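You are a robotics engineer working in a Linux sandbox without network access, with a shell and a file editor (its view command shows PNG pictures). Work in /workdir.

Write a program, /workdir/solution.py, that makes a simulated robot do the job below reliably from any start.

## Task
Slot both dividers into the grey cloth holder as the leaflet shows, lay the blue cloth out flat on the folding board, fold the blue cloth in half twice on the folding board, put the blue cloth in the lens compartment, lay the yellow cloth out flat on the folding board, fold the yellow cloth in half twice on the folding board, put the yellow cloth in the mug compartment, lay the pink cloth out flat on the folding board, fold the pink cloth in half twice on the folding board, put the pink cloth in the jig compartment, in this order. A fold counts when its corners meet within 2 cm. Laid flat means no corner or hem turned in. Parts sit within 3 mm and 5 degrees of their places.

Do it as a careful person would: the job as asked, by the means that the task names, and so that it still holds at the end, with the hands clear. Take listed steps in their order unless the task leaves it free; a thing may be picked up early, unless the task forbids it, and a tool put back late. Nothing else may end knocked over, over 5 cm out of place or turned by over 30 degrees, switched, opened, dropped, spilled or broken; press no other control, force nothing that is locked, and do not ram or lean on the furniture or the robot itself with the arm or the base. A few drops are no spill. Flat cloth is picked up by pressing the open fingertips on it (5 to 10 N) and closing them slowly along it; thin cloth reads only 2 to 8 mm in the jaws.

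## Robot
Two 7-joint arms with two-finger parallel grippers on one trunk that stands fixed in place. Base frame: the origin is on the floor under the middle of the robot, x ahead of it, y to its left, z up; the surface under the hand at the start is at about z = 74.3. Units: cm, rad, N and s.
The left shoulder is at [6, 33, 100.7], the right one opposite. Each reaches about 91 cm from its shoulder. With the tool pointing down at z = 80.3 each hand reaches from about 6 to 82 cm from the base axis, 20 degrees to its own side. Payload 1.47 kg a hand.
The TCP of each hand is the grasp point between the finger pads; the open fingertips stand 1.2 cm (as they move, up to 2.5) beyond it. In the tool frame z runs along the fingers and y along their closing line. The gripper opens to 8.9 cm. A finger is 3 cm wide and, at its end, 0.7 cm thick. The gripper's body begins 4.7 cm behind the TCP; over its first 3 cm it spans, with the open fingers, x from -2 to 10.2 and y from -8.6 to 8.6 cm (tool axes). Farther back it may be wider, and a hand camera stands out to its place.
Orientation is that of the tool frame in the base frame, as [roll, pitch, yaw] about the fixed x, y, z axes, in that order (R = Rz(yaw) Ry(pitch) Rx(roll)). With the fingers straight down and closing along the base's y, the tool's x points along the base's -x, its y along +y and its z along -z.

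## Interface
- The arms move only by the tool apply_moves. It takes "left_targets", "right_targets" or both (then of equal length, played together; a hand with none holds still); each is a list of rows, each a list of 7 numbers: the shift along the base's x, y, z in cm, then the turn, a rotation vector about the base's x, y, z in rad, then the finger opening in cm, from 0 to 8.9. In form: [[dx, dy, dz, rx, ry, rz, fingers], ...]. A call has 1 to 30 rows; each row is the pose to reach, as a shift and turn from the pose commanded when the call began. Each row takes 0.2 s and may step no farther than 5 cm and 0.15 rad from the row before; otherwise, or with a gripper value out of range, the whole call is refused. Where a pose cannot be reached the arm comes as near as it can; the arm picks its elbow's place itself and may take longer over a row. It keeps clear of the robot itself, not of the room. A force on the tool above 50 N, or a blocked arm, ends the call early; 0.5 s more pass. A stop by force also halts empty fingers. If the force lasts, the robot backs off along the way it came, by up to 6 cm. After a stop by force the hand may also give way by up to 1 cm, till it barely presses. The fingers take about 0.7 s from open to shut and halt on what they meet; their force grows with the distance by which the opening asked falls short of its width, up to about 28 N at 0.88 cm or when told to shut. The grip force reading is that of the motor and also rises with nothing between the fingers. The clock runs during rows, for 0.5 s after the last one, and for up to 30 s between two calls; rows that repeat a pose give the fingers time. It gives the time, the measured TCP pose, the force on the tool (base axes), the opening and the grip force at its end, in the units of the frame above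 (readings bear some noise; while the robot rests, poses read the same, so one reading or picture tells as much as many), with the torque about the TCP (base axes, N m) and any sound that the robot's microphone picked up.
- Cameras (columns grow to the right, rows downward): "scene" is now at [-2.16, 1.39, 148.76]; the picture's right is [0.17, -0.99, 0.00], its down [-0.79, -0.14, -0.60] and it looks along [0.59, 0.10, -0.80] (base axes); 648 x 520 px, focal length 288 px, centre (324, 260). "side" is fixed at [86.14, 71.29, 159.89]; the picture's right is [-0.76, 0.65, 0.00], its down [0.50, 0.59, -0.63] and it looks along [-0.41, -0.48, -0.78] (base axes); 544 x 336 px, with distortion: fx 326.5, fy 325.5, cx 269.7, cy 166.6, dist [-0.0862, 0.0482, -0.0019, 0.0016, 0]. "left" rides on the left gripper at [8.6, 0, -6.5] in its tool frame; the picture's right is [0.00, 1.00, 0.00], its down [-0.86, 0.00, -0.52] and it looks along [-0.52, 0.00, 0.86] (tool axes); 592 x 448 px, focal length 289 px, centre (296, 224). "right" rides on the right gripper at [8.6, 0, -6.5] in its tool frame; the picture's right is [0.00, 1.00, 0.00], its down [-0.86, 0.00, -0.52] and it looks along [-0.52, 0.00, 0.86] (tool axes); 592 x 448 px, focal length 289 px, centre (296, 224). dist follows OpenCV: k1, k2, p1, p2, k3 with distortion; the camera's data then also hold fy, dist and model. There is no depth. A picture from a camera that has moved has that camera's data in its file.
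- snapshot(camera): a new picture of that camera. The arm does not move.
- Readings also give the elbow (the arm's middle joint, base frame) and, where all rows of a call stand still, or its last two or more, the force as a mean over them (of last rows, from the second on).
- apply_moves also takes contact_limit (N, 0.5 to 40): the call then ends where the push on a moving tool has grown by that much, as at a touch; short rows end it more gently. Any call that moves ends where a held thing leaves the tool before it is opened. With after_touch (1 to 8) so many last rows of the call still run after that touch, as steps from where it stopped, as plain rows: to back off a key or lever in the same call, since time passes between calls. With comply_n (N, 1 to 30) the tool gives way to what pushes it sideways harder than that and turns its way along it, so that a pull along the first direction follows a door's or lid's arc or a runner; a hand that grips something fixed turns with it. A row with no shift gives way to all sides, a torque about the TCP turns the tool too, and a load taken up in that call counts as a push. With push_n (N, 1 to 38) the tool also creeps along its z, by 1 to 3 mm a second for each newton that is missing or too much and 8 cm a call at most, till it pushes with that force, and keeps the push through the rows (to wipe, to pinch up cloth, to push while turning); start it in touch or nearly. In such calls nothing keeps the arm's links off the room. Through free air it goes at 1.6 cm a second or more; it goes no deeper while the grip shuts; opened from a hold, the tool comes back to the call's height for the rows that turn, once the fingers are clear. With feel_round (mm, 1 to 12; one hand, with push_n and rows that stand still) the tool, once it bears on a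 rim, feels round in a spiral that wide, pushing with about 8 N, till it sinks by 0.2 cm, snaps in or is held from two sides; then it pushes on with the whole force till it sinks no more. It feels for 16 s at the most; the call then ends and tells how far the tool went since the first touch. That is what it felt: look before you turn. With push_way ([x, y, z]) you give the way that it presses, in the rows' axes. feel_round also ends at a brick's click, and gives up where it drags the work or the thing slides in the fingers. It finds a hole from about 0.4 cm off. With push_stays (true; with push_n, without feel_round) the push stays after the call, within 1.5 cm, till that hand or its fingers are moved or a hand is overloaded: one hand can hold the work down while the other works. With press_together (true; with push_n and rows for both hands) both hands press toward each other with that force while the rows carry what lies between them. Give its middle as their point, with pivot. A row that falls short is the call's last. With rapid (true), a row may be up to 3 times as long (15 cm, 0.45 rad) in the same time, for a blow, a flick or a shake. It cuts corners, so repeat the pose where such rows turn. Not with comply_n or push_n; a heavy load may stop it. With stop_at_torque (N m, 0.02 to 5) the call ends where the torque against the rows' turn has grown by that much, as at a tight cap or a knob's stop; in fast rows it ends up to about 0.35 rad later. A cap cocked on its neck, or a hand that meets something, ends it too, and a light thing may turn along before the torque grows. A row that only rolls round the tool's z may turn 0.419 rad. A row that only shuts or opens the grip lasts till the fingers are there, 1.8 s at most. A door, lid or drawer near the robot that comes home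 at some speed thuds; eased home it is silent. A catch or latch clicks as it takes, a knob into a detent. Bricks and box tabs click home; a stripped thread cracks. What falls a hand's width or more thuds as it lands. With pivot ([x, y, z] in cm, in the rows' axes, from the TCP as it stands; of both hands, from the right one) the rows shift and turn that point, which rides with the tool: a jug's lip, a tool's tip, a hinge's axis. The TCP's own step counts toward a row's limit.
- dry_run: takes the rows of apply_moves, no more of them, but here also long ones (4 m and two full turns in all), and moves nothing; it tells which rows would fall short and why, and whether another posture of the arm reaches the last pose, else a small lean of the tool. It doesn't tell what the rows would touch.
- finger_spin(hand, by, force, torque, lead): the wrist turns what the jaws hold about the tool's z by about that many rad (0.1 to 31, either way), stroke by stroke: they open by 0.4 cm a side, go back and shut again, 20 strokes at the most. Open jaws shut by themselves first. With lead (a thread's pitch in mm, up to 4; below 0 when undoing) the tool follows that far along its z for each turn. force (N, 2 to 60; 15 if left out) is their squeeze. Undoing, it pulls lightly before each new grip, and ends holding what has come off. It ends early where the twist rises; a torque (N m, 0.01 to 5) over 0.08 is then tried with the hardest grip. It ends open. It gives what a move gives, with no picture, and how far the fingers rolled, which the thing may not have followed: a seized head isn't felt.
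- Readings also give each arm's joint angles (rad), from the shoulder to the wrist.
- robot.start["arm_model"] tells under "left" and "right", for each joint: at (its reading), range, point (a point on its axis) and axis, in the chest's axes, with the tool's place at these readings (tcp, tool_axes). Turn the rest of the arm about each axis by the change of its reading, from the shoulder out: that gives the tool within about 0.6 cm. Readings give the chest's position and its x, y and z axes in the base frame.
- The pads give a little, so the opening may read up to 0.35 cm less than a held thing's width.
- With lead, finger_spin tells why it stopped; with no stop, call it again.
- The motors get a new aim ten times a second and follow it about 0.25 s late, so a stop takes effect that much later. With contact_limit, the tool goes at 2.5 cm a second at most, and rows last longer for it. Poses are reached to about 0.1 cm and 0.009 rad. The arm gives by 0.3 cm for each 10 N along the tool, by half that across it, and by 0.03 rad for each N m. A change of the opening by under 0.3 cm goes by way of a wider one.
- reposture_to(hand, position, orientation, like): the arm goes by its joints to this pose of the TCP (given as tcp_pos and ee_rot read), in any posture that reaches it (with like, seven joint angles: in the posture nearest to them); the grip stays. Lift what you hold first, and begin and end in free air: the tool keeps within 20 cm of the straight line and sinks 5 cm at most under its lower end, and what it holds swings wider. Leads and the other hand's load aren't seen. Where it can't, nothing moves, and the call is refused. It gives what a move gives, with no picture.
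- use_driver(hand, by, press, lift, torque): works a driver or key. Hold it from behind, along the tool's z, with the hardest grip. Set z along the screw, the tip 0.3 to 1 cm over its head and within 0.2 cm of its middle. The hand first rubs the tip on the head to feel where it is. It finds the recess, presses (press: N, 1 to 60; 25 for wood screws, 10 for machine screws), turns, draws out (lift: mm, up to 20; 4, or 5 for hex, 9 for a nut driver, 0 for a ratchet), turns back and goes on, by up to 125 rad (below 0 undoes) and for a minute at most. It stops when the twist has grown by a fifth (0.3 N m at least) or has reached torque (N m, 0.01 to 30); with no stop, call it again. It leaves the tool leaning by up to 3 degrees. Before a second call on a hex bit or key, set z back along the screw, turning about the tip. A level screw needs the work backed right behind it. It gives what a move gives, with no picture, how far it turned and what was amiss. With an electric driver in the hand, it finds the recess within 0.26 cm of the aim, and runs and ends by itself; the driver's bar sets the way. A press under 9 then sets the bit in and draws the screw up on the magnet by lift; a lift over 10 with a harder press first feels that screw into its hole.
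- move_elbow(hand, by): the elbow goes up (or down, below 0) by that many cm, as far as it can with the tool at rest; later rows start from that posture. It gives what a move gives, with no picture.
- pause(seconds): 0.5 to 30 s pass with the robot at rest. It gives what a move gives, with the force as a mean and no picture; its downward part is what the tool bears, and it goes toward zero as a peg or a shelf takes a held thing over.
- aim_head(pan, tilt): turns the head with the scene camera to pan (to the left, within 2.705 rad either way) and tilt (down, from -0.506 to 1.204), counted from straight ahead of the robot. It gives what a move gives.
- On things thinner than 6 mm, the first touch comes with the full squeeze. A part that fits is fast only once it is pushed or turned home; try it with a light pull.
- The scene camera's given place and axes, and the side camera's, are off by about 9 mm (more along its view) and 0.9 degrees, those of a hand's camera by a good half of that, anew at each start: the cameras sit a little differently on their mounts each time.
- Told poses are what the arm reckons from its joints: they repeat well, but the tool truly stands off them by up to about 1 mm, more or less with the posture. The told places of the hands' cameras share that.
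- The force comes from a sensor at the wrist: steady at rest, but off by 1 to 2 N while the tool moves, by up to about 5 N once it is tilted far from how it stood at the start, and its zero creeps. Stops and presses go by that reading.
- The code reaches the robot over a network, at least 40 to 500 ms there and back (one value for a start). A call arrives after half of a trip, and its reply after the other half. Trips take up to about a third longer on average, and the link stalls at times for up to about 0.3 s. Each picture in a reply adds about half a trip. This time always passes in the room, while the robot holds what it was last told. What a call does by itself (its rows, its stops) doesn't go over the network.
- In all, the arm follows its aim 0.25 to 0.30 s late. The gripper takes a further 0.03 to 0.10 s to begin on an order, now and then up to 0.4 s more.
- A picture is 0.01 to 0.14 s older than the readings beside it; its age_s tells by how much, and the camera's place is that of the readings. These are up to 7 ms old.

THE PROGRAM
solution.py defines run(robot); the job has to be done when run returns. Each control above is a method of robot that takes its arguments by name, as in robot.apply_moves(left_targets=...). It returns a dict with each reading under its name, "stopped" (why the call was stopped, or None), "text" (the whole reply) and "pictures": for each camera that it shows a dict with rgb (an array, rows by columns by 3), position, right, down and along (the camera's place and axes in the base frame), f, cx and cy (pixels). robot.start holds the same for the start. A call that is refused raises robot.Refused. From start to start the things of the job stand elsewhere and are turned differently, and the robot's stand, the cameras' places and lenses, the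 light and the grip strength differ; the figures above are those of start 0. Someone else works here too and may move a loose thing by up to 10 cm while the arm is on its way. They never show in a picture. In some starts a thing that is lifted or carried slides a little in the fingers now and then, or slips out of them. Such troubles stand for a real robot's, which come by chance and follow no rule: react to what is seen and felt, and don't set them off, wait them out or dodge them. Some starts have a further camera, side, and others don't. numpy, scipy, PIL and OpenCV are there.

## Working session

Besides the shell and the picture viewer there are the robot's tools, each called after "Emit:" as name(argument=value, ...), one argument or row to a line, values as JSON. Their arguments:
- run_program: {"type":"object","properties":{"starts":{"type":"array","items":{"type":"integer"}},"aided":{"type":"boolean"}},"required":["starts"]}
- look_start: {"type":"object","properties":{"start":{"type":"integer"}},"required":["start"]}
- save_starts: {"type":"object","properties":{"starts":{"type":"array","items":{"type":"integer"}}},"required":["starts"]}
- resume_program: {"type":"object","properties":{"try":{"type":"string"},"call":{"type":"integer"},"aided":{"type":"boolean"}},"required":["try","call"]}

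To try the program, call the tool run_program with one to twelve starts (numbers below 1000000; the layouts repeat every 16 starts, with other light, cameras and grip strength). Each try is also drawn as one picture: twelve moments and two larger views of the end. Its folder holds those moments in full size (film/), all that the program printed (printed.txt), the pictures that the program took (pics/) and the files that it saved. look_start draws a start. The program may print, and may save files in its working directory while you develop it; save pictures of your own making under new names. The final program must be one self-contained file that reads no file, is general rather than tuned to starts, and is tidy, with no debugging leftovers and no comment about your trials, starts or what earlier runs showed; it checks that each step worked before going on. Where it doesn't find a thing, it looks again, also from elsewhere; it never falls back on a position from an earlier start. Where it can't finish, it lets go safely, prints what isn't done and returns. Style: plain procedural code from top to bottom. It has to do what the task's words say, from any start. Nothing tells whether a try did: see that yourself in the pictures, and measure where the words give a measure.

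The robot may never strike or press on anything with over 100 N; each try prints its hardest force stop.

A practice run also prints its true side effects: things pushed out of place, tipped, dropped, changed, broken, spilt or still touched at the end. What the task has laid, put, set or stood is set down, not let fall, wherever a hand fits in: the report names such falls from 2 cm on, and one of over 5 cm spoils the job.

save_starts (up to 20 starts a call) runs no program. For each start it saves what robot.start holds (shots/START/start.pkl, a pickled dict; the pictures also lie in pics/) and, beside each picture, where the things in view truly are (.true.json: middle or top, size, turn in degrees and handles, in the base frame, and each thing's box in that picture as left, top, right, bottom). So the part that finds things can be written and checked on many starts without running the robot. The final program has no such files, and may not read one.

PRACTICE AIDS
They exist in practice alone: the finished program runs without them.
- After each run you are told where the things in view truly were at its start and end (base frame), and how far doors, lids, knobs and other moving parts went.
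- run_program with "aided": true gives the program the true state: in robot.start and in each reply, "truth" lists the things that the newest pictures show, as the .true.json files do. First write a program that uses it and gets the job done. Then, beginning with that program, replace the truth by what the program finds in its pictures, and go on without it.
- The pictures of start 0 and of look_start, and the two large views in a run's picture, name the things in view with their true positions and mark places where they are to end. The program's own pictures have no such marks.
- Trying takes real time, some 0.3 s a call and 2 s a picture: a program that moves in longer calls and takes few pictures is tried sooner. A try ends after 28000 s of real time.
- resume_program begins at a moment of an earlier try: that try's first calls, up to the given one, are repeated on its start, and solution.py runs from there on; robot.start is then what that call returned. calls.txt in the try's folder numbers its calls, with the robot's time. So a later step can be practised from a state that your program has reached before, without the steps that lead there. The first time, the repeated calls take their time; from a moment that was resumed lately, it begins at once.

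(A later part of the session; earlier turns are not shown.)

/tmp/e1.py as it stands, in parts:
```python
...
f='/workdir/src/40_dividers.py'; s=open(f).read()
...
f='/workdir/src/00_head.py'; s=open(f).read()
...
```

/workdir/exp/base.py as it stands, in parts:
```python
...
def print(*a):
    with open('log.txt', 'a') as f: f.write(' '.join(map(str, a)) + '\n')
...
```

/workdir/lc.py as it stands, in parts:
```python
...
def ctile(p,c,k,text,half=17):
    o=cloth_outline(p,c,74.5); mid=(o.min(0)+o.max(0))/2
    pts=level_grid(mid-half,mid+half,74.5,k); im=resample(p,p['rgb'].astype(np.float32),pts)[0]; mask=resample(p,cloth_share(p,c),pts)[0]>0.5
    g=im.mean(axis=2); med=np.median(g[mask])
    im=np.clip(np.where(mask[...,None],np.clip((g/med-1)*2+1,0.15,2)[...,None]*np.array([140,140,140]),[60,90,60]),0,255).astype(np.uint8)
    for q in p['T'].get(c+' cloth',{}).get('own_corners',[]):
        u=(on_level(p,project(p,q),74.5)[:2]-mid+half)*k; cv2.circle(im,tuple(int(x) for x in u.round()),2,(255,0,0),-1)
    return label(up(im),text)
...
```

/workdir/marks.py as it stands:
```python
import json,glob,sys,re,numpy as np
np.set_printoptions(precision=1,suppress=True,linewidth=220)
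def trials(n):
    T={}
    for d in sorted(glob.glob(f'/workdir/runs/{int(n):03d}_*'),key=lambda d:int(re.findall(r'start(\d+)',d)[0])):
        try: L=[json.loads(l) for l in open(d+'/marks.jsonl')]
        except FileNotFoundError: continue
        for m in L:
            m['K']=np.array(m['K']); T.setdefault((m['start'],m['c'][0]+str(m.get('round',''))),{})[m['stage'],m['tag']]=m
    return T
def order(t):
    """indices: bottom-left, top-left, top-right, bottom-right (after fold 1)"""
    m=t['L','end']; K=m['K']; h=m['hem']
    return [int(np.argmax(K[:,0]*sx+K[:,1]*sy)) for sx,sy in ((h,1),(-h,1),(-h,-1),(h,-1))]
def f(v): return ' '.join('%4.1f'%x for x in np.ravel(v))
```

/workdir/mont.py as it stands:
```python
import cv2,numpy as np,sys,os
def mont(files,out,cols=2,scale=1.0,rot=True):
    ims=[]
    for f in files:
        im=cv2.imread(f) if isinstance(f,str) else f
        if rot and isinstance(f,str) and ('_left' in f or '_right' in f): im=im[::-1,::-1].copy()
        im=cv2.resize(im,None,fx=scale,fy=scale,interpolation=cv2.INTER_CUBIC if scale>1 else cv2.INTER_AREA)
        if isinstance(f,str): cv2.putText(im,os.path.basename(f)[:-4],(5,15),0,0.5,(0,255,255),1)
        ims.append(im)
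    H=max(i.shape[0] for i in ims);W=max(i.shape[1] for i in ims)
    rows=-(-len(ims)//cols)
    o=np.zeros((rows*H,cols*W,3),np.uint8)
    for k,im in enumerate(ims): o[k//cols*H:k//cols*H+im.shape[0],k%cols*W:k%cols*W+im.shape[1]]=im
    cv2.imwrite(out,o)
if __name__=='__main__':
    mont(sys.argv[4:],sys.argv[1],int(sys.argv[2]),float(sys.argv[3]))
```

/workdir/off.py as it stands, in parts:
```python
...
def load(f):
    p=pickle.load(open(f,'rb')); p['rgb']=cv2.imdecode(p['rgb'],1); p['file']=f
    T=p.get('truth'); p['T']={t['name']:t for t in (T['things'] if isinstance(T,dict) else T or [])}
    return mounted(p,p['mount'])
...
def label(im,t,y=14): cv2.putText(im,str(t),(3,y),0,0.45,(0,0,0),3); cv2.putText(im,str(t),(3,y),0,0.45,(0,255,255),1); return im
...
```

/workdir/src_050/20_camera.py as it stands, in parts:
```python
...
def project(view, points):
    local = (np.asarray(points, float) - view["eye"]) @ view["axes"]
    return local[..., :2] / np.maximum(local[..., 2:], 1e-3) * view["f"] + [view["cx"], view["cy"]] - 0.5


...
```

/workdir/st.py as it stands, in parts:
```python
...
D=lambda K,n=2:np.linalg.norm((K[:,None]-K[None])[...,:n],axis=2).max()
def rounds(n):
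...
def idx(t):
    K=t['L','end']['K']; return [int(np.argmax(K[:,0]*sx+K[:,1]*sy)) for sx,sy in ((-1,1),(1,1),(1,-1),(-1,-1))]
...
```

View /workdir/view/a.png

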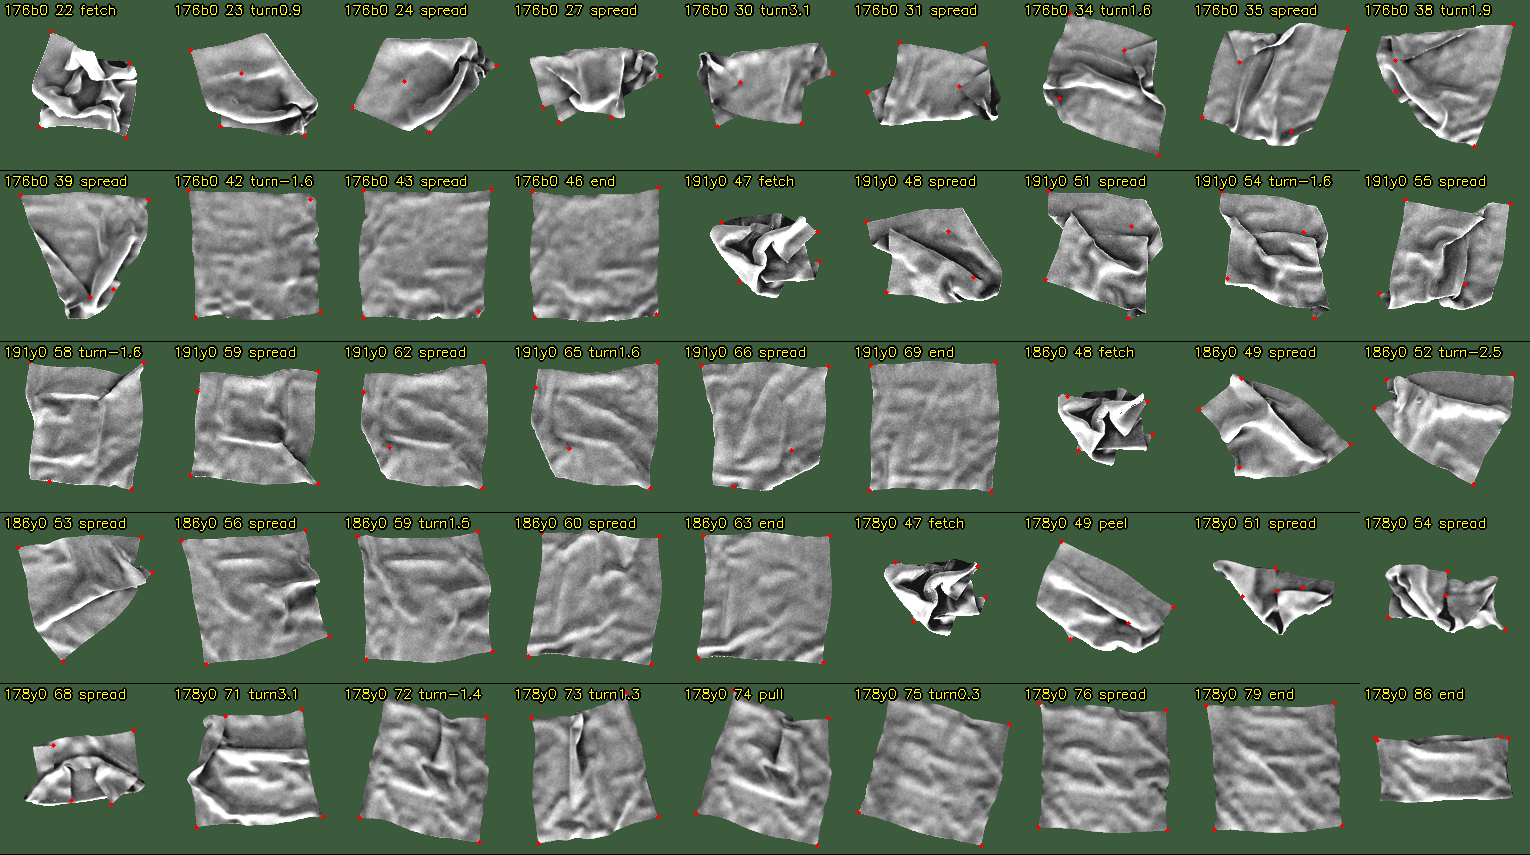

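```bash
cd /workdir && cat > d16.py <<'E'
from st import *
# decomposition of F1's sideways shift
for n in sys.argv[1].split(','):
  R=[]
  for name,L,t in rounds(n):
    if ('F1','end') not in t or ('L','end') not in t or ('F1','held') not in t: continue
    i=idx(t); K=lambda tag:t['F1',tag]['K'][i]; H=lambda tag:np.array([t['F1',tag]['hands'][h] for h in ('left','right')])
    e,h,p=K('end'),K('held'),K('pinched'); l=t['L','end']['K'][i]; Hh,Hp=H('held'),H('pinched')
    u=(l[1]-l[2])[:2]; u/=np.linalg.norm(u)
    bite=[(l[1][:2]-Hp[0,:2])@u,-(l[2][:2]-Hp[1,:2])@u]
    out=[e[1,1]-Hh[0,1],Hh[1,1]-e[2,1]]
    r=[(e[1,1]+e[2,1]-e[0,1]-e[3,1])/2,*bite,*out,(out[0]-out[1])/2,Hh[:,1].mean()-(h[0,1]+h[3,1])/2,e[0,1]-h[0,1],e[3,1]-h[3,1],Hh[0,1]-Hh[1,1],np.linalg.norm(Hp[0,:2]-Hp[1,:2]),h[1,1]-Hh[0,1],Hh[1,1]-h[2,1]]
    R.append(r)
    if len(sys.argv)>2: print(n,name,'shift %4.1f bite %.1f %.1f out %.1f %.1f asym %4.1f aim %4.1f bottom moved %4.1f %4.1f apart %.1f at pinch %.1f heldout %.1f %.1f'%tuple(r),'o',Hp[:,3],Hh[:,3])
  R=np.array(R); print(n,'mean',f(R.mean(0)),'\n   sd  ',f(R.std(0)),'\n   corr',f(np.corrcoef(R.T)[0]))
E
python3 d16.py 48,51 v; python3 d16.py 50
```

```text
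48 128p0 shift  1.0 bite 4.7 4.6 out 4.6 4.2 asym  0.2 aim  0.8 bottom moved  0.0  0.1 apart 16.1 at pinch 15.9 heldout 1.1 0.7 o [0.2 0.2] [0.2 0.2]
48 130b0 shift -1.0 bite 4.9 4.9 out 3.8 5.4 asym -0.8 aim -0.2 bottom moved  0.2 -0.4 apart 16.2 at pinch 15.4 heldout 1.2 1.2 o [0.3 0.3] [0.3 0.3]
48 130y0 shift -1.3 bite 4.8 4.8 out 4.5 4.9 asym -0.2 aim -0.5 bottom moved  1.1  0.0 apart 16.1 at pinch 16.1 heldout 1.2 1.3 o [0.3 0.3] [0.3 0.3]
48 130p0 shift  0.4 bite 4.8 4.6 out 5.1 4.6 asym  0.3 aim  0.2 bottom moved  0.2  0.1 apart 16.2 at pinch 16.2 heldout 1.3 1.1 o [0.3 0.3] [0.3 0.3]
48 131b0 shift -1.2 bite 4.7 4.6 out 2.9 6.1 asym -1.6 aim -0.5 bottom moved -0.6 -1.0 apart 16.2 at pinch 15.9 heldout 1.1 1.2 o [0.3 0.3] [0.2 0.3]
48 131p0 shift  0.3 bite 4.9 4.7 out 5.4 4.2 asym  0.6 aim -0.9 bottom moved -0.6 -0.6 apart 16.1 at pinch 15.9 heldout 1.4 1.2 o [0.3 0.3] [0.3 0.3]
48 132b0 shift  0.7 bite 4.8 4.8 out 5.2 3.6 asym  0.8 aim  0.2 bottom moved  0.3  0.4 apart 16.2 at pinch 15.8 heldout 1.1 1.1 o [0.2 0.2] [0.2 0.2]
48 132y0 shift  0.2 bite 4.8 4.6 out 5.8 3.2 asym  1.3 aim -0.9 bottom moved  0.1  0.2 apart 16.1 at pinch 16.0 heldout 1.3 0.9 o [0.4 0.2] [0.2 0.2]
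48 132p1 shift -0.2 bite 4.9 4.8 out 4.7 4.6 asym  0.0 aim  0.4 bottom moved  0.7  0.4 apart 16.2 at pinch 15.9 heldout 1.0 1.0 o [0.4 0.3] [0.2 0.3]
48 133b0 shift  0.0 bite 4.8 4.9 out 4.6 4.4 asym  0.1 aim  0.2 bottom moved  0.2  0.2 apart 16.2 at pinch 15.7 heldout 1.0 1.1 o [0.5 0.2] [0.2 0.2]
48 135b0 shift  1.2 bite 4.9 4.7 out 5.0 4.4 asym  0.3 aim  0.4 bottom moved -0.3 -0.6 apart 16.2 at pinch 15.9 heldout 1.1 1.1 o [0.3 0.2] [0.3 0.2]
48 135p0 shift  0.6 bite 4.9 4.6 out 5.3 4.1 asym  0.6 aim  0.1 bottom moved  0.3 -0.1 apart 16.2 at pinch 15.9 heldout 1.1 1.0 o [0.4 0.3] [0.2 0.3]
48 136b0 shift  0.6 bite 4.8 4.7 out 5.0 4.5 asym  0.2 aim  0.3 bottom moved  0.2 -0.2 apart 16.1 at pinch 15.6 heldout 1.2 1.0 o [0.2 0.2] [0.2 0.2]
48 136y0 shift  0.7 bite 4.8 4.7 out 5.8 3.6 asym  1.1 aim -0.4 bottom moved  0.2 -0.1 apart 16.1 at pinch 16.2 heldout 1.1 0.7 o [0.2 0.2] [0.2 0.2]
48 136p0 shift  0.2 bite 4.6 4.7 out 5.0 3.8 asym  0.6 aim  0.4 bottom moved  1.3  0.3 apart 16.2 at pinch 15.4 heldout 1.2 1.1 o [1.  0.2] [1.  0.2]
48 137b0 shift -0.2 bite 5.0 4.7 out 3.7 5.2 asym -0.8 aim  0.4 bottom moved -0.1 -0.3 apart 16.1 at pinch 15.7 heldout 1.1 1.5 o [0.5 0.2] [0.2 0.2]
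48 137y0 shift  0.5 bite 4.8 4.6 out 4.5 4.7 asym -0.1 aim  0.1 bottom moved  0.2 -1.1 apart 16.2 at pinch 15.9 heldout 1.2 1.2 o [0.4 0.2] [0.2 0.2]
48 137p0 shift  0.0 bite 4.6 4.6 out 4.8 4.5 asym  0.2 aim  0.1 bottom moved  0.3  0.2 apart 16.2 at pinch 16.2 heldout 1.2 1.1 o [0.3 0.3] [0.2 0.3]
48 142y0 shift  1.1 bite 4.6 4.7 out 5.4 4.1 asym  0.7 aim  0.6 bottom moved  0.3  0.1 apart 16.1 at pinch 16.0 heldout 1.1 1.3 o [0.3 0.2] [0.3 0.2]
48 142p1 shift  0.2 bite 4.9 4.6 out 4.9 4.7 asym  0.1 aim  0.3 bottom moved  0.4  0.1 apart 16.1 at pinch 16.0 heldout 1.2 1.2 o [0.3 0.3] [0.2 0.3]
48 mean  0.2  4.8  4.7  4.8  4.4  0.2  0.1  0.2 -0.1 16.2 15.9  1.2  1.1 
   sd    0.7  0.1  0.1  0.7  0.7  0.7  0.5  0.4  0.4  0.0  0.2  0.1  0.2 
   corr  1.0 -0.1 -0.2  0.7 -0.7  0.7  0.5 -0.1  0.2  0.0  0.1 -0.0 -0.5
51 176b0 shift  1.3 bite 4.8 4.7 out 4.7 3.6 asym  0.6 aim  0.4 bottom moved -0.3 -0.5 apart 16.0 at pinch 15.9 heldout 1.1 1.4 o [0.2 0.2] [0.2 0.2]
51 177b0 shift  0.6 bite 4.5 5.0 out 4.8 4.5 asym  0.2 aim  0.5 bottom moved  0.1  0.0 apart 15.7 at pinch 15.4 heldout 1.0 1.2 o [0.3 0.2] [0.3 0.2]
51 177y0 shift  0.3 bite 4.6 4.9 out 4.0 4.8 asym -0.4 aim  0.9 bottom moved  0.2  0.1 apart 16.3 at pinch 16.1 heldout 1.3 1.0 o [0.3 0.2] [0.3 0.2]
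51 177p0 shift  1.0 bite 4.7 4.9 out 5.1 4.0 asym  0.6 aim  0.5 bottom moved  0.1  0.0 apart 15.9 at pinch 15.8 heldout 1.0 1.2 o [0.3 0.9] [0.3 0.9]
51 178b0 shift  0.9 bite 4.8 4.6 out 5.4 3.8 asym  0.8 aim  0.5 bottom moved  0.7  0.0 apart 16.1 at pinch 16.1 heldout 0.9 1.1 o [0.2 0.2] [0.2 0.2]
51 178y0 shift  0.9 bite 4.7 4.8 out 5.1 3.6 asym  0.8 aim  0.4 bottom moved  0.3  0.2 apart 16.2 at pinch 16.1 heldout 1.2 1.2 o [0.2 0.2] [0.2 0.2]
51 179b0 shift  0.8 bite 4.7 4.8 out 4.8 4.9 asym -0.0 aim  0.4 bottom moved  0.0 -0.8 apart 15.7 at pinch 15.7 heldout 0.9 1.5 o [0.3 0.2] [0.3 0.2]
51 179b1 shift  0.1 bite 4.5 4.8 out 2.7 4.9 asym -1.1 aim  0.3 bottom moved -0.8 -0.9 apart 16.2 at pinch 16.3 heldout 1.0 1.2 o [0.2 0.3] [0.2 0.2]
51 180b0 shift  0.3 bite 4.9 4.7 out 4.1 4.5 asym -0.2 aim  0.4 bottom moved -0.1 -0.1 apart 15.9 at pinch 15.8 heldout 1.2 1.3 o [0.2 0.8] [0.2 0.8]
51 181b0 shift  0.2 bite 4.8 4.8 out 3.9 4.4 asym -0.3 aim  0.2 bottom moved -0.1 -0.4 apart 15.9 at pinch 15.5 heldout 1.2 1.2 o [0.2 0.3] [0.2 0.3]
51 182b0 shift  1.6 bite 4.7 4.5 out 6.0 3.5 asym  1.3 aim  0.3 bottom moved  0.0 -0.1 apart 16.0 at pinch 16.0 heldout 1.3 1.1 o [0.2 0.2] [0.2 0.2]
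51 183b0 shift  1.1 bite 4.7 4.6 out 6.5 3.3 asym  1.6 aim -0.2 bottom moved  0.6  0.0 apart 15.7 at pinch 15.2 heldout 1.3 1.1 o [0.6 0.2] [0.2 0.2]
51 183y0 shift  0.4 bite 4.7 5.1 out 4.5 4.7 asym -0.1 aim  0.2 bottom moved -0.1 -0.5 apart 16.3 at pinch 16.0 heldout 1.3 2.2 o [0.3 0.2] [0.2 0.2]
51 183y1 shift  0.5 bite 4.6 4.9 out 3.8 4.9 asym -0.6 aim  0.8 bottom moved -0.4 -0.2 apart 15.9 at pinch 15.7 heldout 1.1 1.2 o [0.2 0.2] [0.2 0.2]
51 186b0 shift  0.8 bite 4.8 4.9 out 4.4 4.4 asym  0.0 aim  0.4 bottom moved -0.1 -0.6 apart 15.8 at pinch 15.5 heldout 1.1 0.7 o [0.2 0.9] [0.2 0.8]
51 186y0 shift  0.0 bite 4.5 4.9 out 4.6 4.7 asym -0.1 aim  0.2 bottom moved  0.2 -0.1 apart 15.8 at pinch 15.7 heldout 1.2 0.9 o [0.2 0.2] [0.2 0.3]
51 186y1 shift -1.0 bite 4.5 5.1 out 3.3 4.5 asym -0.6 aim -0.6 bottom moved -0.2 -0.2 apart 16.0 at pinch 16.0 heldout 1.0 1.2 o [0.2 0.2] [0.2 0.2]
51 186y2 shift -0.0 bite 4.5 4.6 out 4.7 4.4 asym  0.1 aim  0.3 bottom moved  0.8  0.0 apart 16.2 at pinch 16.2 heldout 0.2 2.2 o [0.2 0.5] [0.2 0.3]
51 189b0 shift  1.7 bite 4.9 4.6 out 6.2 3.3 asym  1.4 aim  0.6 bottom moved  0.7  0.0 apart 16.0 at pinch 15.7 heldout 1.3 1.0 o [0.2 0.2] [0.2 0.2]
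51 189b1 shift  0.8 bite 4.3 4.9 out 4.7 4.0 asym  0.3 aim  0.7 bottom moved  0.1  0.4 apart 16.1 at pinch 16.0 heldout 1.2 1.2 o [0.2 0.2] [0.2 0.2]
51 190b0 shift  0.9 bite 4.5 4.9 out 6.0 3.5 asym  1.2 aim  0.4 bottom moved  1.3  0.2 apart 16.0 at pinch 15.9 heldout 1.1 1.1 o [0.2 0.2] [0.2 0.2]
51 190y0 shift  1.8 bite 4.6 4.6 out 6.0 3.6 asym  1.2 aim  0.5 bottom moved  0.0 -0.3 apart 15.8 at pinch 15.6 heldout 0.9 1.2 o [0.2 0.2] [0.2 0.2]
51 190y1 shift  0.4 bite 4.8 4.9 out 4.6 4.5 asym  0.1 aim  0.3 bottom moved  0.1 -0.1 apart 16.1 at pinch 15.9 heldout 1.2 1.3 o [0.2 0.2] [0.2 0.2]
51 190p1 shift  0.2 bite 4.9 4.8 out 4.9 4.7 asym  0.1 aim  0.5 bottom moved  0.7  0.1 apart 16.1 at pinch 16.0 heldout 1.3 1.6 o [0.2 0.9] [0.2 0.9]
51 191b0 shift  0.5 bite 4.7 4.7 out 5.2 4.3 asym  0.4 aim  0.3 bottom moved  0.3  0.1 apart 16.0 at pinch 15.9 heldout 1.3 1.1 o [0.2 0.9] [0.2 0.9]
51 191y0 shift  1.6 bite 4.6 4.7 out 5.7 3.2 asym  1.3 aim  0.4 bottom moved  0.2 -0.1 apart 16.0 at pinch 15.8 heldout 1.0 1.1 o [0.5 0.2] [0.2 0.2]
51 mean  0.7  4.7  4.8  4.8  4.2  0.3  0.4  0.2 -0.1 16.0 15.8  1.1  1.3 
   sd    0.6  0.2  0.2  0.9  0.6  0.7  0.3  0.4  0.3  0.2  0.3  0.2  0.3 
   corr  1.0  0.3 -0.6  0.8 -0.8  0.8  0.4  0.2  0.1 -0.2 -0.3  0.1 -0.3
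50 mean  0.3  4.8  4.7  4.4  4.7 -0.1  0.3  0.1 -0.2 15.9 15.8  1.1  1.2 
   sd    0.6  0.2  0.1  0.9  0.8  0.7  0.4  0.3  0.3  0.2  0.2  0.2  0.2 
   corr  1.0  0.2 -0.0  0.7 -0.3  0.6  0.4 -0.1 -0.2 -0.1 -0.3  0.3  0.0
```

```bash
cd /workdir && cat > d17.py <<'E'
from st import *
# corner reach beyond the hands through the pulls of F1
for n in sys.argv[1].split(','):
  for name,L,t in rounds(n):
    if ('F1','end') not in t or ('L','end') not in t or ('F1','held') not in t: continue
    i=idx(t); Hh=np.array([t['F1','held']['hands'][h] for h in ('left','right')]); h=t['F1','held']['K'][i]
    M=[m for m in L if m['stage']=='F1' and re.match('pull |end',m['tag'])]
    print(n,name,' | '.join('%s %.1f %.1f b%4.1f %4.1f'%(m['tag'][5:6],m['K'][i][1,1]-Hh[0,1],Hh[1,1]-m['K'][i][2,1],m['K'][i][0,1]-h[0,1],m['K'][i][3,1]-h[3,1]) for m in M))
E
python3 d17.py 48,51
```

```text
48 128p0 l 3.5 1.0 b 0.0  0.0 | r 3.4 2.8 b 0.0  0.0 | l 4.9 2.7 b 0.1  0.0 | r 4.8 4.3 b 0.1  0.0 |  4.6 4.2 b 0.0  0.1
48 130b0 l 3.9 1.2 b 0.3  0.0 | r 3.8 4.9 b 0.2 -0.6 | l 3.9 4.8 b 0.2 -0.5 | r 3.7 5.9 b 0.1 -0.7 |  3.8 5.4 b 0.2 -0.4
48 130y0 l 3.9 1.3 b 0.9  0.1 | r 3.8 5.2 b 0.8 -0.1 | l 4.6 5.1 b 1.1  0.1 | r 4.5 5.2 b 1.0  0.0 |  4.5 4.9 b 1.1  0.0
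48 130p0 l 4.7 1.2 b 0.2  0.0 | r 4.6 4.8 b 0.1 -0.1 | l 5.1 4.7 b 0.2 -0.1 | r 5.0 4.9 b 0.1  0.0 |  5.1 4.6 b 0.2  0.1
48 131b0 l 3.4 1.2 b-0.1 -0.1 | r 3.3 4.6 b-0.2 -1.1 | l 3.4 4.4 b-0.3 -1.0 | r 3.3 5.6 b-0.4 -1.2 |  2.9 6.1 b-0.6 -1.0
48 131p0 l 5.0 1.1 b-0.2  0.1 | r 5.0 3.6 b-0.2 -0.4 | l 5.5 3.6 b-0.4 -0.3 | r 5.5 4.4 b-0.5 -0.6 |  5.4 4.2 b-0.6 -0.6
48 132b0 l 4.5 1.1 b 0.1  0.0 | r 4.4 3.5 b 0.0 -0.1 | l 5.4 3.5 b 0.0 -0.1 | r 5.4 4.0 b 0.0 -0.1 |  5.2 3.6 b 0.3  0.4
48 132y0 l 4.6 0.9 b 0.2  0.1 | r 4.5 3.1 b 0.1  0.1 | l 5.6 3.1 b 0.1  0.1 | r 5.5 3.5 b 0.0  0.1 |  5.8 3.2 b 0.1  0.2
48 132p1 l 3.6 1.1 b 0.6  0.0 | r 3.5 5.0 b 0.5 -0.1 | l 4.5 4.9 b 0.6 -0.1 | r 4.4 5.4 b 0.5 -0.1 |  4.7 4.6 b 0.7  0.4
48 133b0 l 4.5 1.1 b 0.2  0.0 | r 4.5 4.6 b 0.1 -0.2 | l 4.9 4.5 b 0.3 -0.1 | r 4.8 4.7 b 0.2  0.0 |  4.6 4.4 b 0.2  0.2
48 135b0 l 5.1 1.2 b 0.2  0.0 | r 5.1 3.5 b 0.1 -0.5 | l 5.3 3.5 b-0.2 -0.4 | r 5.3 4.7 b-0.2 -0.8 |  5.0 4.4 b-0.3 -0.6
48 135p0 l 4.6 1.0 b 0.8  0.1 | r 4.5 3.8 b 0.7 -0.2 | l 5.6 3.7 b 0.7 -0.1 | r 5.5 4.4 b 0.6 -0.3 |  5.3 4.1 b 0.3 -0.1
48 136b0 l 4.2 1.1 b 0.5  0.1 | r 4.1 4.5 b 0.4 -0.2 | l 5.3 4.4 b 0.4 -0.2 | r 5.1 4.8 b 0.2 -0.3 |  5.0 4.5 b 0.2 -0.2
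48 136y0 l 5.1 1.2 b 0.2  0.0 | r 5.1 3.6 b 0.1 -0.3 | l 6.0 3.5 b 0.2 -0.2 | r 6.0 3.7 b 0.1 -0.1 |  5.8 3.6 b 0.2 -0.1
48 136p0 l 3.4 1.0 b 1.3  0.2 | r 3.4 3.5 b 1.3  0.6 | l 5.1 3.5 b 1.6  0.9 | r 5.0 3.8 b 1.5  0.5 |  5.0 3.8 b 1.3  0.3
48 137b0 l 3.3 1.3 b-0.4  0.1 | r 3.3 5.3 b-0.5 -0.4 | l 3.9 5.2 b-0.1 -0.3 | r 3.8 5.7 b-0.2 -0.5 |  3.7 5.2 b-0.1 -0.3
48 137y0 l 4.8 1.2 b 0.4 -0.2 | r 4.6 5.0 b 0.3 -1.3 | l 5.1 4.9 b 0.4 -1.3 | r 4.9 5.1 b 0.1 -1.2 |  4.5 4.7 b 0.2 -1.1
48 137p0 l 4.5 1.2 b 0.3  0.1 | r 4.5 4.9 b 0.2  0.0 | l 5.2 4.9 b 0.3  0.1 | r 5.1 4.9 b 0.3  0.0 |  4.8 4.5 b 0.3  0.2
48 142y0 l 4.5 1.3 b 0.4  0.1 | r 4.4 3.6 b 0.3 -0.2 | l 5.6 3.6 b 0.4 -0.1 | r 5.5 4.1 b 0.3  0.2 |  5.4 4.1 b 0.3  0.1
48 142p1 l 4.7 1.2 b 0.4  0.0 | r 4.6 5.1 b 0.3  0.0 | l 5.1 5.0 b 0.5  0.1 | r 5.1 5.0 b 0.4  0.0 |  4.9 4.7 b 0.4  0.1
51 176b0 l 5.0 1.4 b 0.0  0.1 | l 4.9 1.4 b-0.1  0.1 | r 4.8 3.6 b-0.2 -1.3 |  4.7 3.6 b-0.3 -0.5
51 177b0 l 4.1 1.2 b 0.0  0.0 | l 4.9 1.2 b 0.0  0.0 | r 4.8 4.7 b-0.1 -0.2 |  4.8 4.5 b 0.1  0.0
51 177y0 l 4.2 1.0 b 0.1  0.1 | l 3.9 1.0 b 0.0  0.1 | r 3.9 5.0 b-0.1 -0.1 |  4.0 4.8 b 0.2  0.1
51 177p0 l 3.9 1.2 b 0.2  0.1 | l 5.3 1.2 b 0.2  0.1 | r 5.2 4.1 b 0.1  0.2 |  5.1 4.0 b 0.1  0.0
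51 178b0 l 4.0 1.3 b 0.7  0.0 | l 5.6 1.3 b 0.8  0.0 | r 5.5 4.0 b 0.7 -0.1 |  5.4 3.8 b 0.7  0.0
51 178y0 l 3.8 1.2 b 0.2  0.0 | l 5.1 1.2 b 0.3  0.0 | r 5.0 3.9 b 0.2  0.0 |  5.1 3.6 b 0.3  0.2
51 179b0 l 4.3 1.4 b 0.0  0.1 | l 5.1 1.4 b 0.0  0.1 | r 5.0 5.0 b 0.0 -1.0 |  4.8 4.9 b 0.0 -0.8
51 179b1 l 4.3 1.1 b 0.5  0.0 | l 5.8 1.1 b 0.5  0.0 | r 5.6 3.8 b 0.3 -0.1 |  2.7 4.9 b-0.8 -0.9
51 180b0 l 3.6 1.3 b 0.1  0.0 | l 4.3 1.3 b 0.0  0.0 | r 4.2 5.2 b-0.1 -0.2 |  4.1 4.5 b-0.1 -0.1
51 181b0 l 4.1 1.2 b 0.0  0.1 | l 3.9 1.2 b-0.1  0.1 | r 3.8 4.1 b-0.2 -0.5 |  3.9 4.4 b-0.1 -0.4
51 182b0 l 4.5 1.1 b 0.2  0.0 | l 6.2 1.1 b 0.1  0.0 | r 6.1 3.6 b 0.1 -0.2 |  6.0 3.5 b 0.0 -0.1
51 183b0 l 4.7 1.1 b 0.8  0.1 | l 6.7 1.1 b 0.8  0.1 | r 6.6 3.4 b 0.7  0.0 |  6.5 3.3 b 0.6  0.0
51 183y0 l 4.7 2.1 b 0.2  0.1 | l 4.7 2.1 b 0.1  0.1 | r 4.7 5.1 b 0.0 -0.6 |  4.5 4.7 b-0.1 -0.5
51 183y1 l 4.7 1.1 b 0.0  0.1 | l 4.1 1.2 b-0.1  0.1 | r 4.0 4.7 b-0.2 -0.2 |  3.8 4.9 b-0.4 -0.2
51 186b0 l 4.6 0.6 b 0.1  0.0 | l 4.8 0.6 b 0.1  0.0 | r 4.7 4.5 b 0.0 -0.6 |  4.4 4.4 b-0.1 -0.6
51 186y0 l 4.8 0.8 b 0.3  0.1 | l 4.9 0.8 b 0.4  0.1 | r 4.8 4.9 b 0.3 -0.2 |  4.6 4.7 b 0.2 -0.1
51 186y1 l 3.4 1.2 b-0.3  0.0 | l 3.5 1.2 b-0.2  0.0 | r 3.5 4.4 b-0.5 -0.3 |  3.3 4.5 b-0.2 -0.2
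51 186y2 l 4.7 2.0 b 1.2  0.1 | l 5.0 1.9 b 1.1  0.1 | r 4.8 5.0 b 0.9 -0.1 |  4.7 4.4 b 0.8  0.0
51 189b0 l 4.9 1.0 b 0.8 -0.1 | l 6.3 1.0 b 0.8 -0.1 | r 6.2 3.3 b 0.7 -0.1 |  6.2 3.3 b 0.7  0.0
51 189b1 l 4.5 1.3 b 0.1  0.0 | l 4.5 1.3 b 0.1  0.0 | r 4.4 4.9 b 0.0 -0.7 |  4.7 4.0 b 0.1  0.4
51 190b0 l 4.9 1.0 b 1.4  0.1 | l 6.0 1.0 b 1.4  0.2 | r 5.9 3.5 b 1.4  0.3 |  6.0 3.5 b 1.3  0.2
51 190y0 l 4.8 1.1 b 0.2  0.0 | l 6.3 1.1 b 0.2  0.0 | r 6.2 3.6 b 0.1 -0.3 |  6.0 3.6 b 0.0 -0.3
51 190y1 l 3.8 1.2 b 0.2 -0.1 | l 5.0 1.2 b 0.3 -0.2 | r 4.9 4.4 b 0.2  0.0 |  4.6 4.5 b 0.1 -0.1
51 190p1 l 4.0 1.6 b 0.6  0.0 | l 4.8 1.6 b 0.7  0.0 | r 4.8 4.8 b 0.6  0.1 |  4.9 4.7 b 0.7  0.1
51 191b0 l 4.3 1.1 b 0.3  0.1 | l 5.3 1.0 b 0.4  0.1 | r 5.3 4.7 b 0.3 -0.1 |  5.2 4.3 b 0.3  0.1
51 191y0 l 5.0 1.0 b 0.2  0.2 | l 6.0 1.0 b 0.4  0.2 | r 5.8 3.7 b 0.2 -0.4 |  5.7 3.2 b 0.2 -0.1
```

```bash
cd /workdir && cat > d18.py <<'E'
from st import *
# F1 x errors
for n in sys.argv[1].split(','):
  R=[]
  for name,L,t in rounds(n):
    if ('F1','end') not in t or ('L','end') not in t or ('F1','held') not in t: continue
    i=idx(t); K=lambda tag:t['F1',tag]['K'][i]; H=np.array([t['F1','held']['hands'][h] for h in ('left','right')])
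    V=t['F1','end']['V']; s=np.array([V['seen_left'],V['seen_right']]); k=K('servo2')[[0,3]]; e=K('end'); h=K('held')
    print(n,name,'seen-true',f((s-k[:,:2]).ravel()),'z',f(k[:,2]),'skew %4.1f'%(k[0,0]-k[1,0]),'bot moved x',f(e[[0,3],0]-k[:,0]),'held top-hand',f(h[[1,2],0]-H[:,0]),'end top-hand',f(e[[1,2],0]-H[:,0]),'err',f([e[1,0]-e[0,0],e[2,0]-e[3,0]]))
E
python3 d18.py 48,51
```

```text
48 128p0 seen-true  0.1 -0.2  0.3  0.2 z  0.1  0.1 skew  2.7 bot moved x  0.6  0.3 held top-hand  1.9  2.2 end top-hand  2.5  2.1 err -0.1  0.9
48 130b0 seen-true  0.0 -0.0 -0.2 -0.1 z  0.5  1.1 skew  0.3 bot moved x  0.4  0.5 held top-hand  1.9  1.7 end top-hand  1.7  1.5 err -0.4 -0.7
48 130y0 seen-true -0.5  0.4 -0.3 -0.3 z  1.0  1.9 skew  1.6 bot moved x -0.2  0.9 held top-hand  2.0  1.9 end top-hand  1.9  1.8 err -0.2 -0.8
48 130p0 seen-true  0.1 -0.1  0.1  0.3 z  0.1  0.1 skew  0.2 bot moved x  0.0  0.1 held top-hand  2.1  1.5 end top-hand  2.0  1.8 err  0.5  0.2
48 131b0 seen-true  0.1 -0.4 -0.4 -0.3 z  0.1  0.9 skew  0.4 bot moved x  0.4  0.3 held top-hand  1.9  1.5 end top-hand  1.9  0.9 err -0.1 -1.3
48 131p0 seen-true  0.1 -0.4  0.1  0.2 z  0.1  0.1 skew -0.9 bot moved x  0.0  0.4 held top-hand  1.7  1.7 end top-hand  1.6  1.9 err  0.3 -0.2
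48 132b0 seen-true  0.3 -0.1  0.1 -0.0 z  0.1  0.1 skew  1.0 bot moved x  0.2 -0.8 held top-hand  1.7  1.7 end top-hand  1.2  1.5 err -0.6  1.0
48 132y0 seen-true  0.3 -0.1  0.1  0.1 z  0.1  0.1 skew -2.0 bot moved x  0.0  0.8 held top-hand  1.8  1.8 end top-hand  1.1  2.0 err  0.1 -0.6
48 132p1 seen-true  0.1  0.1  0.1 -0.0 z  0.4  0.1 skew  1.4 bot moved x -0.2  0.5 held top-hand  2.2  1.9 end top-hand  2.5  2.0 err  0.9  0.3
48 133b0 seen-true  0.1 -0.2  0.1  0.0 z  0.1  0.5 skew  1.8 bot moved x  0.2 -0.5 held top-hand  1.8  1.8 end top-hand  1.5  1.5 err -0.5  0.8
48 135b0 seen-true  0.3 -0.2  0.2  0.2 z  0.1  0.1 skew  0.3 bot moved x  0.3 -0.4 held top-hand  1.8  1.6 end top-hand  1.8  1.7 err  0.0  0.7
48 135p0 seen-true -0.2  0.2  0.2  0.2 z  1.1  0.1 skew -1.4 bot moved x  0.1  0.4 held top-hand  1.6  1.7 end top-hand  1.4  1.9 err -0.2 -0.3
48 136b0 seen-true  0.2 -0.0 -0.2 -0.0 z  0.1  0.5 skew -0.6 bot moved x  0.2  0.2 held top-hand  1.8  2.0 end top-hand  1.8  2.3 err  0.2  0.2
48 136y0 seen-true  0.2 -0.1 -0.0 -0.0 z  0.3  0.1 skew -1.1 bot moved x -0.3  0.5 held top-hand  1.8  2.0 end top-hand  1.2  2.2 err  0.3 -0.1
48 136p0 seen-true -0.1  0.1  0.1  0.1 z  1.8  0.1 skew -0.2 bot moved x  0.5  0.5 held top-hand  1.4  1.8 end top-hand  1.4  2.0 err -0.7 -0.1
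48 137b0 seen-true -0.2 -0.0 -0.3 -0.0 z  0.2  1.0 skew  2.0 bot moved x  0.1 -0.7 held top-hand  1.9  1.6 end top-hand  2.0  1.3 err -0.2  0.5
48 137y0 seen-true -0.1 -0.0  0.1  0.1 z  0.3  0.4 skew -0.3 bot moved x  0.2  0.1 held top-hand  1.8  1.9 end top-hand  1.7  2.2 err -0.1  0.4
48 137p0 seen-true -0.2 -0.0  0.2  0.3 z  0.2  0.1 skew -1.0 bot moved x -0.3  0.7 held top-hand  1.8  1.7 end top-hand  1.5  2.0 err  0.2 -0.3
48 142y0 seen-true -0.0  0.0 -0.0  0.1 z  0.4  0.5 skew  0.6 bot moved x  0.4 -0.2 held top-hand  2.1  1.8 end top-hand  2.1  1.7 err  0.0  0.4
48 142p1 seen-true -0.1 -0.1  0.1  0.3 z  0.1  0.1 skew  0.0 bot moved x -0.2  0.2 held top-hand  2.4  1.7 end top-hand  2.8  2.0 err  1.3  0.4
51 176b0 seen-true -0.2  0.0  0.9  0.4 z  0.5  1.1 skew  2.4 bot moved x  1.1 -0.2 held top-hand  1.8  1.7 end top-hand  1.6  1.8 err -1.5  1.5
51 177b0 seen-true  0.1 -0.2  0.1  0.3 z  0.0  0.0 skew  0.9 bot moved x  0.5 -0.5 held top-hand  1.9  1.6 end top-hand  1.7  1.8 err -0.4  1.0
51 177y0 seen-true -0.1  0.1  0.0  0.1 z  0.4  0.4 skew -0.2 bot moved x  0.3 -0.3 held top-hand  1.9  1.6 end top-hand  2.0  1.7 err  0.0  0.4
51 177p0 seen-true  0.0  0.0  0.1  0.3 z  0.3  0.0 skew -1.0 bot moved x  0.2  0.0 held top-hand  1.9  1.4 end top-hand  1.6  1.5 err -0.1 -0.2
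51 178b0 seen-true  0.2 -0.3 -0.1  0.1 z  0.1  0.1 skew  0.7 bot moved x  0.3  0.1 held top-hand  2.0  1.8 end top-hand  2.1  1.7 err  0.2  0.1
51 178y0 seen-true  0.2 -0.3 -0.1  0.1 z  0.1  0.2 skew -0.8 bot moved x  0.2 -0.2 held top-hand  2.1  1.7 end top-hand  1.9  1.9 err  0.5  0.3
51 179b0 seen-true  0.1 -0.1 -0.2  0.1 z  0.1  1.2 skew  2.7 bot moved x  0.9 -0.1 held top-hand  1.3  1.6 end top-hand  1.4  1.2 err -1.4  0.2
51 179b1 seen-true  0.2 -0.2  0.1  0.2 z  0.1  0.1 skew  1.1 bot moved x  1.6  0.4 held top-hand  2.0  1.8 end top-hand  3.1  1.6 err -0.1  0.0
51 180b0 seen-true  0.2 -0.3 -0.1  0.1 z  0.1  0.1 skew  0.0 bot moved x  0.2  0.0 held top-hand  1.9  1.6 end top-hand  2.2  2.2 err  0.5  0.5
51 181b0 seen-true  0.2 -0.2 -0.3 -0.1 z  0.1  0.8 skew -0.1 bot moved x  1.0 -0.7 held top-hand  1.8  1.5 end top-hand  1.8  1.5 err -0.6  0.3
51 182b0 seen-true -0.2 -0.1  0.0  0.2 z  0.4  0.1 skew -0.7 bot moved x  0.7  0.3 held top-hand  1.8  1.9 end top-hand  1.2  2.1 err -1.2  0.0
51 183b0 seen-true -0.6  0.4  0.3  0.1 z  1.1  0.1 skew  0.4 bot moved x  0.1  0.7 held top-hand  2.0  1.8 end top-hand  1.6  1.9 err -0.6 -0.1
51 183y0 seen-true -0.2  0.0 -0.1  0.1 z  0.3  0.6 skew -1.1 bot moved x  0.0  0.9 held top-hand  2.1  0.8 end top-hand  2.2  1.8 err  0.6 -1.0
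51 183y1 seen-true  0.0  0.0  0.8  0.5 z  0.1  1.2 skew  1.8 bot moved x  0.8 -0.8 held top-hand  2.0  1.7 end top-hand  2.3  1.6 err -0.3  1.8
51 186b0 seen-true  0.1 -0.1 -0.4 -0.1 z  0.1  0.6 skew  1.4 bot moved x  0.6  0.0 held top-hand  1.9  2.0 end top-hand  2.2  2.3 err -0.1  0.8
51 186y0 seen-true  0.0 -0.0  0.0  0.1 z  0.3  0.1 skew  2.3 bot moved x  2.1  0.3 held top-hand  1.1  2.2 end top-hand  1.9  1.8 err -2.1  0.4
51 186y1 seen-true -0.1 -0.1  1.3 -1.7 z  0.3  0.1 skew  5.0 bot moved x  1.0 -0.5 held top-hand  2.4  1.5 end top-hand  2.4  1.0 err -0.9  2.0
51 186y2 seen-true  0.7 -1.2 -0.1  0.1 z  2.0  0.1 skew -3.5 bot moved x  1.0  0.3 held top-hand  2.1  1.0 end top-hand  2.3  1.8 err  0.8 -1.3
51 189b0 seen-true -0.4  0.2  0.2  0.4 z  1.0  0.0 skew -0.8 bot moved x  0.6  0.1 held top-hand  1.7  1.9 end top-hand  1.1  2.2 err -1.3  0.4
51 189b1 seen-true -0.2  0.1  0.4  0.3 z  0.4  1.1 skew  1.2 bot moved x  1.6 -0.7 held top-hand  1.8  1.8 end top-hand  2.2  2.2 err -1.3  1.9
51 190b0 seen-true  0.1 -0.1  0.1  0.3 z  2.0  0.1 skew -1.9 bot moved x  0.3  0.5 held top-hand  1.5  1.6 end top-hand  0.9  2.0 err -0.6 -0.3
51 190y0 seen-true  0.0 -0.3  0.1  0.3 z  0.2  0.1 skew -0.3 bot moved x  0.2 -0.1 held top-hand  1.8  1.8 end top-hand  0.9  2.1 err -0.9  0.6
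51 190y1 seen-true  0.2 -0.3  0.1  0.2 z  0.1  0.1 skew  0.4 bot moved x  0.6 -0.6 held top-hand  1.7  1.7 end top-hand  1.7  1.8 err -0.3  1.0
51 190p1 seen-true  0.0 -0.2  0.1  0.3 z  0.3  0.1 skew -0.7 bot moved x -0.1  0.1 held top-hand  2.2  1.5 end top-hand  2.0  1.9 err  0.6  0.2
51 191b0 seen-true -0.0 -0.1 -0.1  0.2 z  0.1  0.4 skew -1.4 bot moved x  0.3  0.2 held top-hand  2.1  1.8 end top-hand  1.7  2.1 err  0.0 -0.1
51 191y0 seen-true -0.1 -0.0  0.1  0.3 z  0.4  0.2 skew -1.4 bot moved x  0.5 -0.6 held top-hand  1.5  1.9 end top-hand  1.2  2.6 err -0.8  1.4
```

```bash
cd /workdir && cat off.py | head -30; cat > ap.py <<'E'
from off import *
from st import rounds,idx,D
# ap.py N tag [names] : the hand picture at an F2 mark with the true corners
ims=[]
for name,L,t in rounds(sys.argv[1]):
    if len(sys.argv)>3 and name.strip() not in sys.argv[3].split(','): continue
    if ('F2',sys.argv[2]) not in t or ('F2','end') not in t: continue
    m=t['F2',sys.argv[2]]; p=load(f"runs/{int(sys.argv[1]):03d}_start{m['start']}/p{m['pic']:03d}.pkl"); im=p['rgb'].copy()
    K=np.array(p['T'][m['c']+' cloth']['own_corners'])[idx(t)]
    for q,col in zip(K,((0,0,0),(0,0,0),(255,0,0),(0,255,0))): cv2.circle(im,tuple(int(x) for x in project(p,q)),6,col,2)
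    ims.append(label(cv2.resize(im,None,fx=.5,fy=.5,interpolation=cv2.INTER_AREA),'%s D %.1f'%(name,D(t['F2','end']['K']))))
mont(ims,'view/a.png',5,1)
E
python3 ap.py 51 apex 177p0,191b0,181b0,183y0,183y1,177y0,190p1,178b0,186b0,190b0
```

```text
"""offline helpers: loads src/*.py into this namespace"""
import glob,pickle,os,sys,re
exec(''.join(open(f).read() for f in sorted(glob.glob('/workdir/src/*.py'))))
from mont import mont
np.set_printoptions(precision=2,suppress=True,linewidth=200)
def load(f):
    p=pickle.load(open(f,'rb')); p['rgb']=cv2.imdecode(p['rgb'],1); p['file']=f
    T=p.get('truth'); p['T']={t['name']:t for t in (T['things'] if isinstance(T,dict) else T or [])}
    return mounted(p,p['mount'])
def loadall(d): return [load(f) for f in sorted(glob.glob(d+'/p[0-9]*.pkl'))]
def runs(n): return sorted(glob.glob(f'/workdir/runs/{int(n):03d}_*'),key=lambda d:int(re.findall(r'start(\d+)',d)[0]))
def up(im):
    """level grid image (x cols, y rows) -> robot's view (x up, y left), BGR"""
    im=im.swapaxes(0,1)[::-1,::-1]
    return np.ascontiguousarray(im[...,::-1]) if im.ndim==3 else cv2.cvtColor(np.ascontiguousarray(im),cv2.COLOR_GRAY2BGR)
def label(im,t,y=14): cv2.putText(im,str(t),(3,y),0,0.45,(0,0,0),3); cv2.putText(im,str(t),(3,y),0,0.45,(0,255,255),1); return im
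def pic(p): return label(np.ascontiguousarray(p['rgb'][::-1,::-1,::-1] if p['camera']!='scene' else p['rgb'][...,::-1]),f"{p['file'][-17:-4]} {p['tag']}")
```

View /workdir/view/a.png

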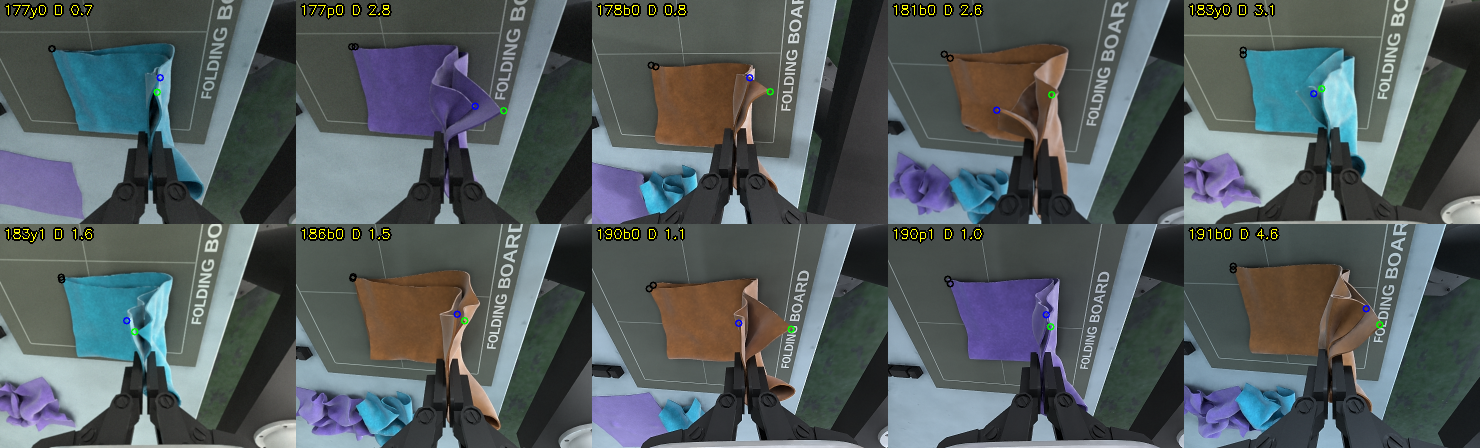

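```bash
cd /workdir && cat > fe.py <<'E'
from lc import *
from st import rounds,idx,D
# fe.py N,N stage keys : contrast view of the packet at the end of a stage
ims=[]
for n in sys.argv[1].split(','):
  for name,L,t in rounds(n):
    if (sys.argv[2],'end') not in t: continue
    m=t[sys.argv[2],'end']
    try: p=load(f"runs/{int(n):03d}_start{m['start']}/p{m['pic']:03d}.pkl")
    except Exception: continue
    key=[m['V'].get(k) for k in sys.argv[3:]]
    ims.append((str(key),ctile(p,m['c'],8.5,'%s %.1f %s'%(name,D(m['K']),' '.join(map(str,key))),10)))
mont([i for _,i in sorted(ims,key=lambda a:a[0])],'view/a.png',9,1)
E
grep -o '"V": {[^}]*}' runs/045_start10[01]/marks.jsonl | tail -1 | cut -c1-400; python3 fe.py 45 F2 share2
```

```text
runs/045_start101/marks.jsonl:"V": {"wipe": 8, "trail": 0.8, "again": 1, "force": 3, "share3": 0.72, "pivot": 0.15, "pat3": 1, "slant": -0.785, "bite": 5.4, "inset": 2, "high": 9, "share2": 0.86, "roll2": -0.4, "depth3": 2.5}
```

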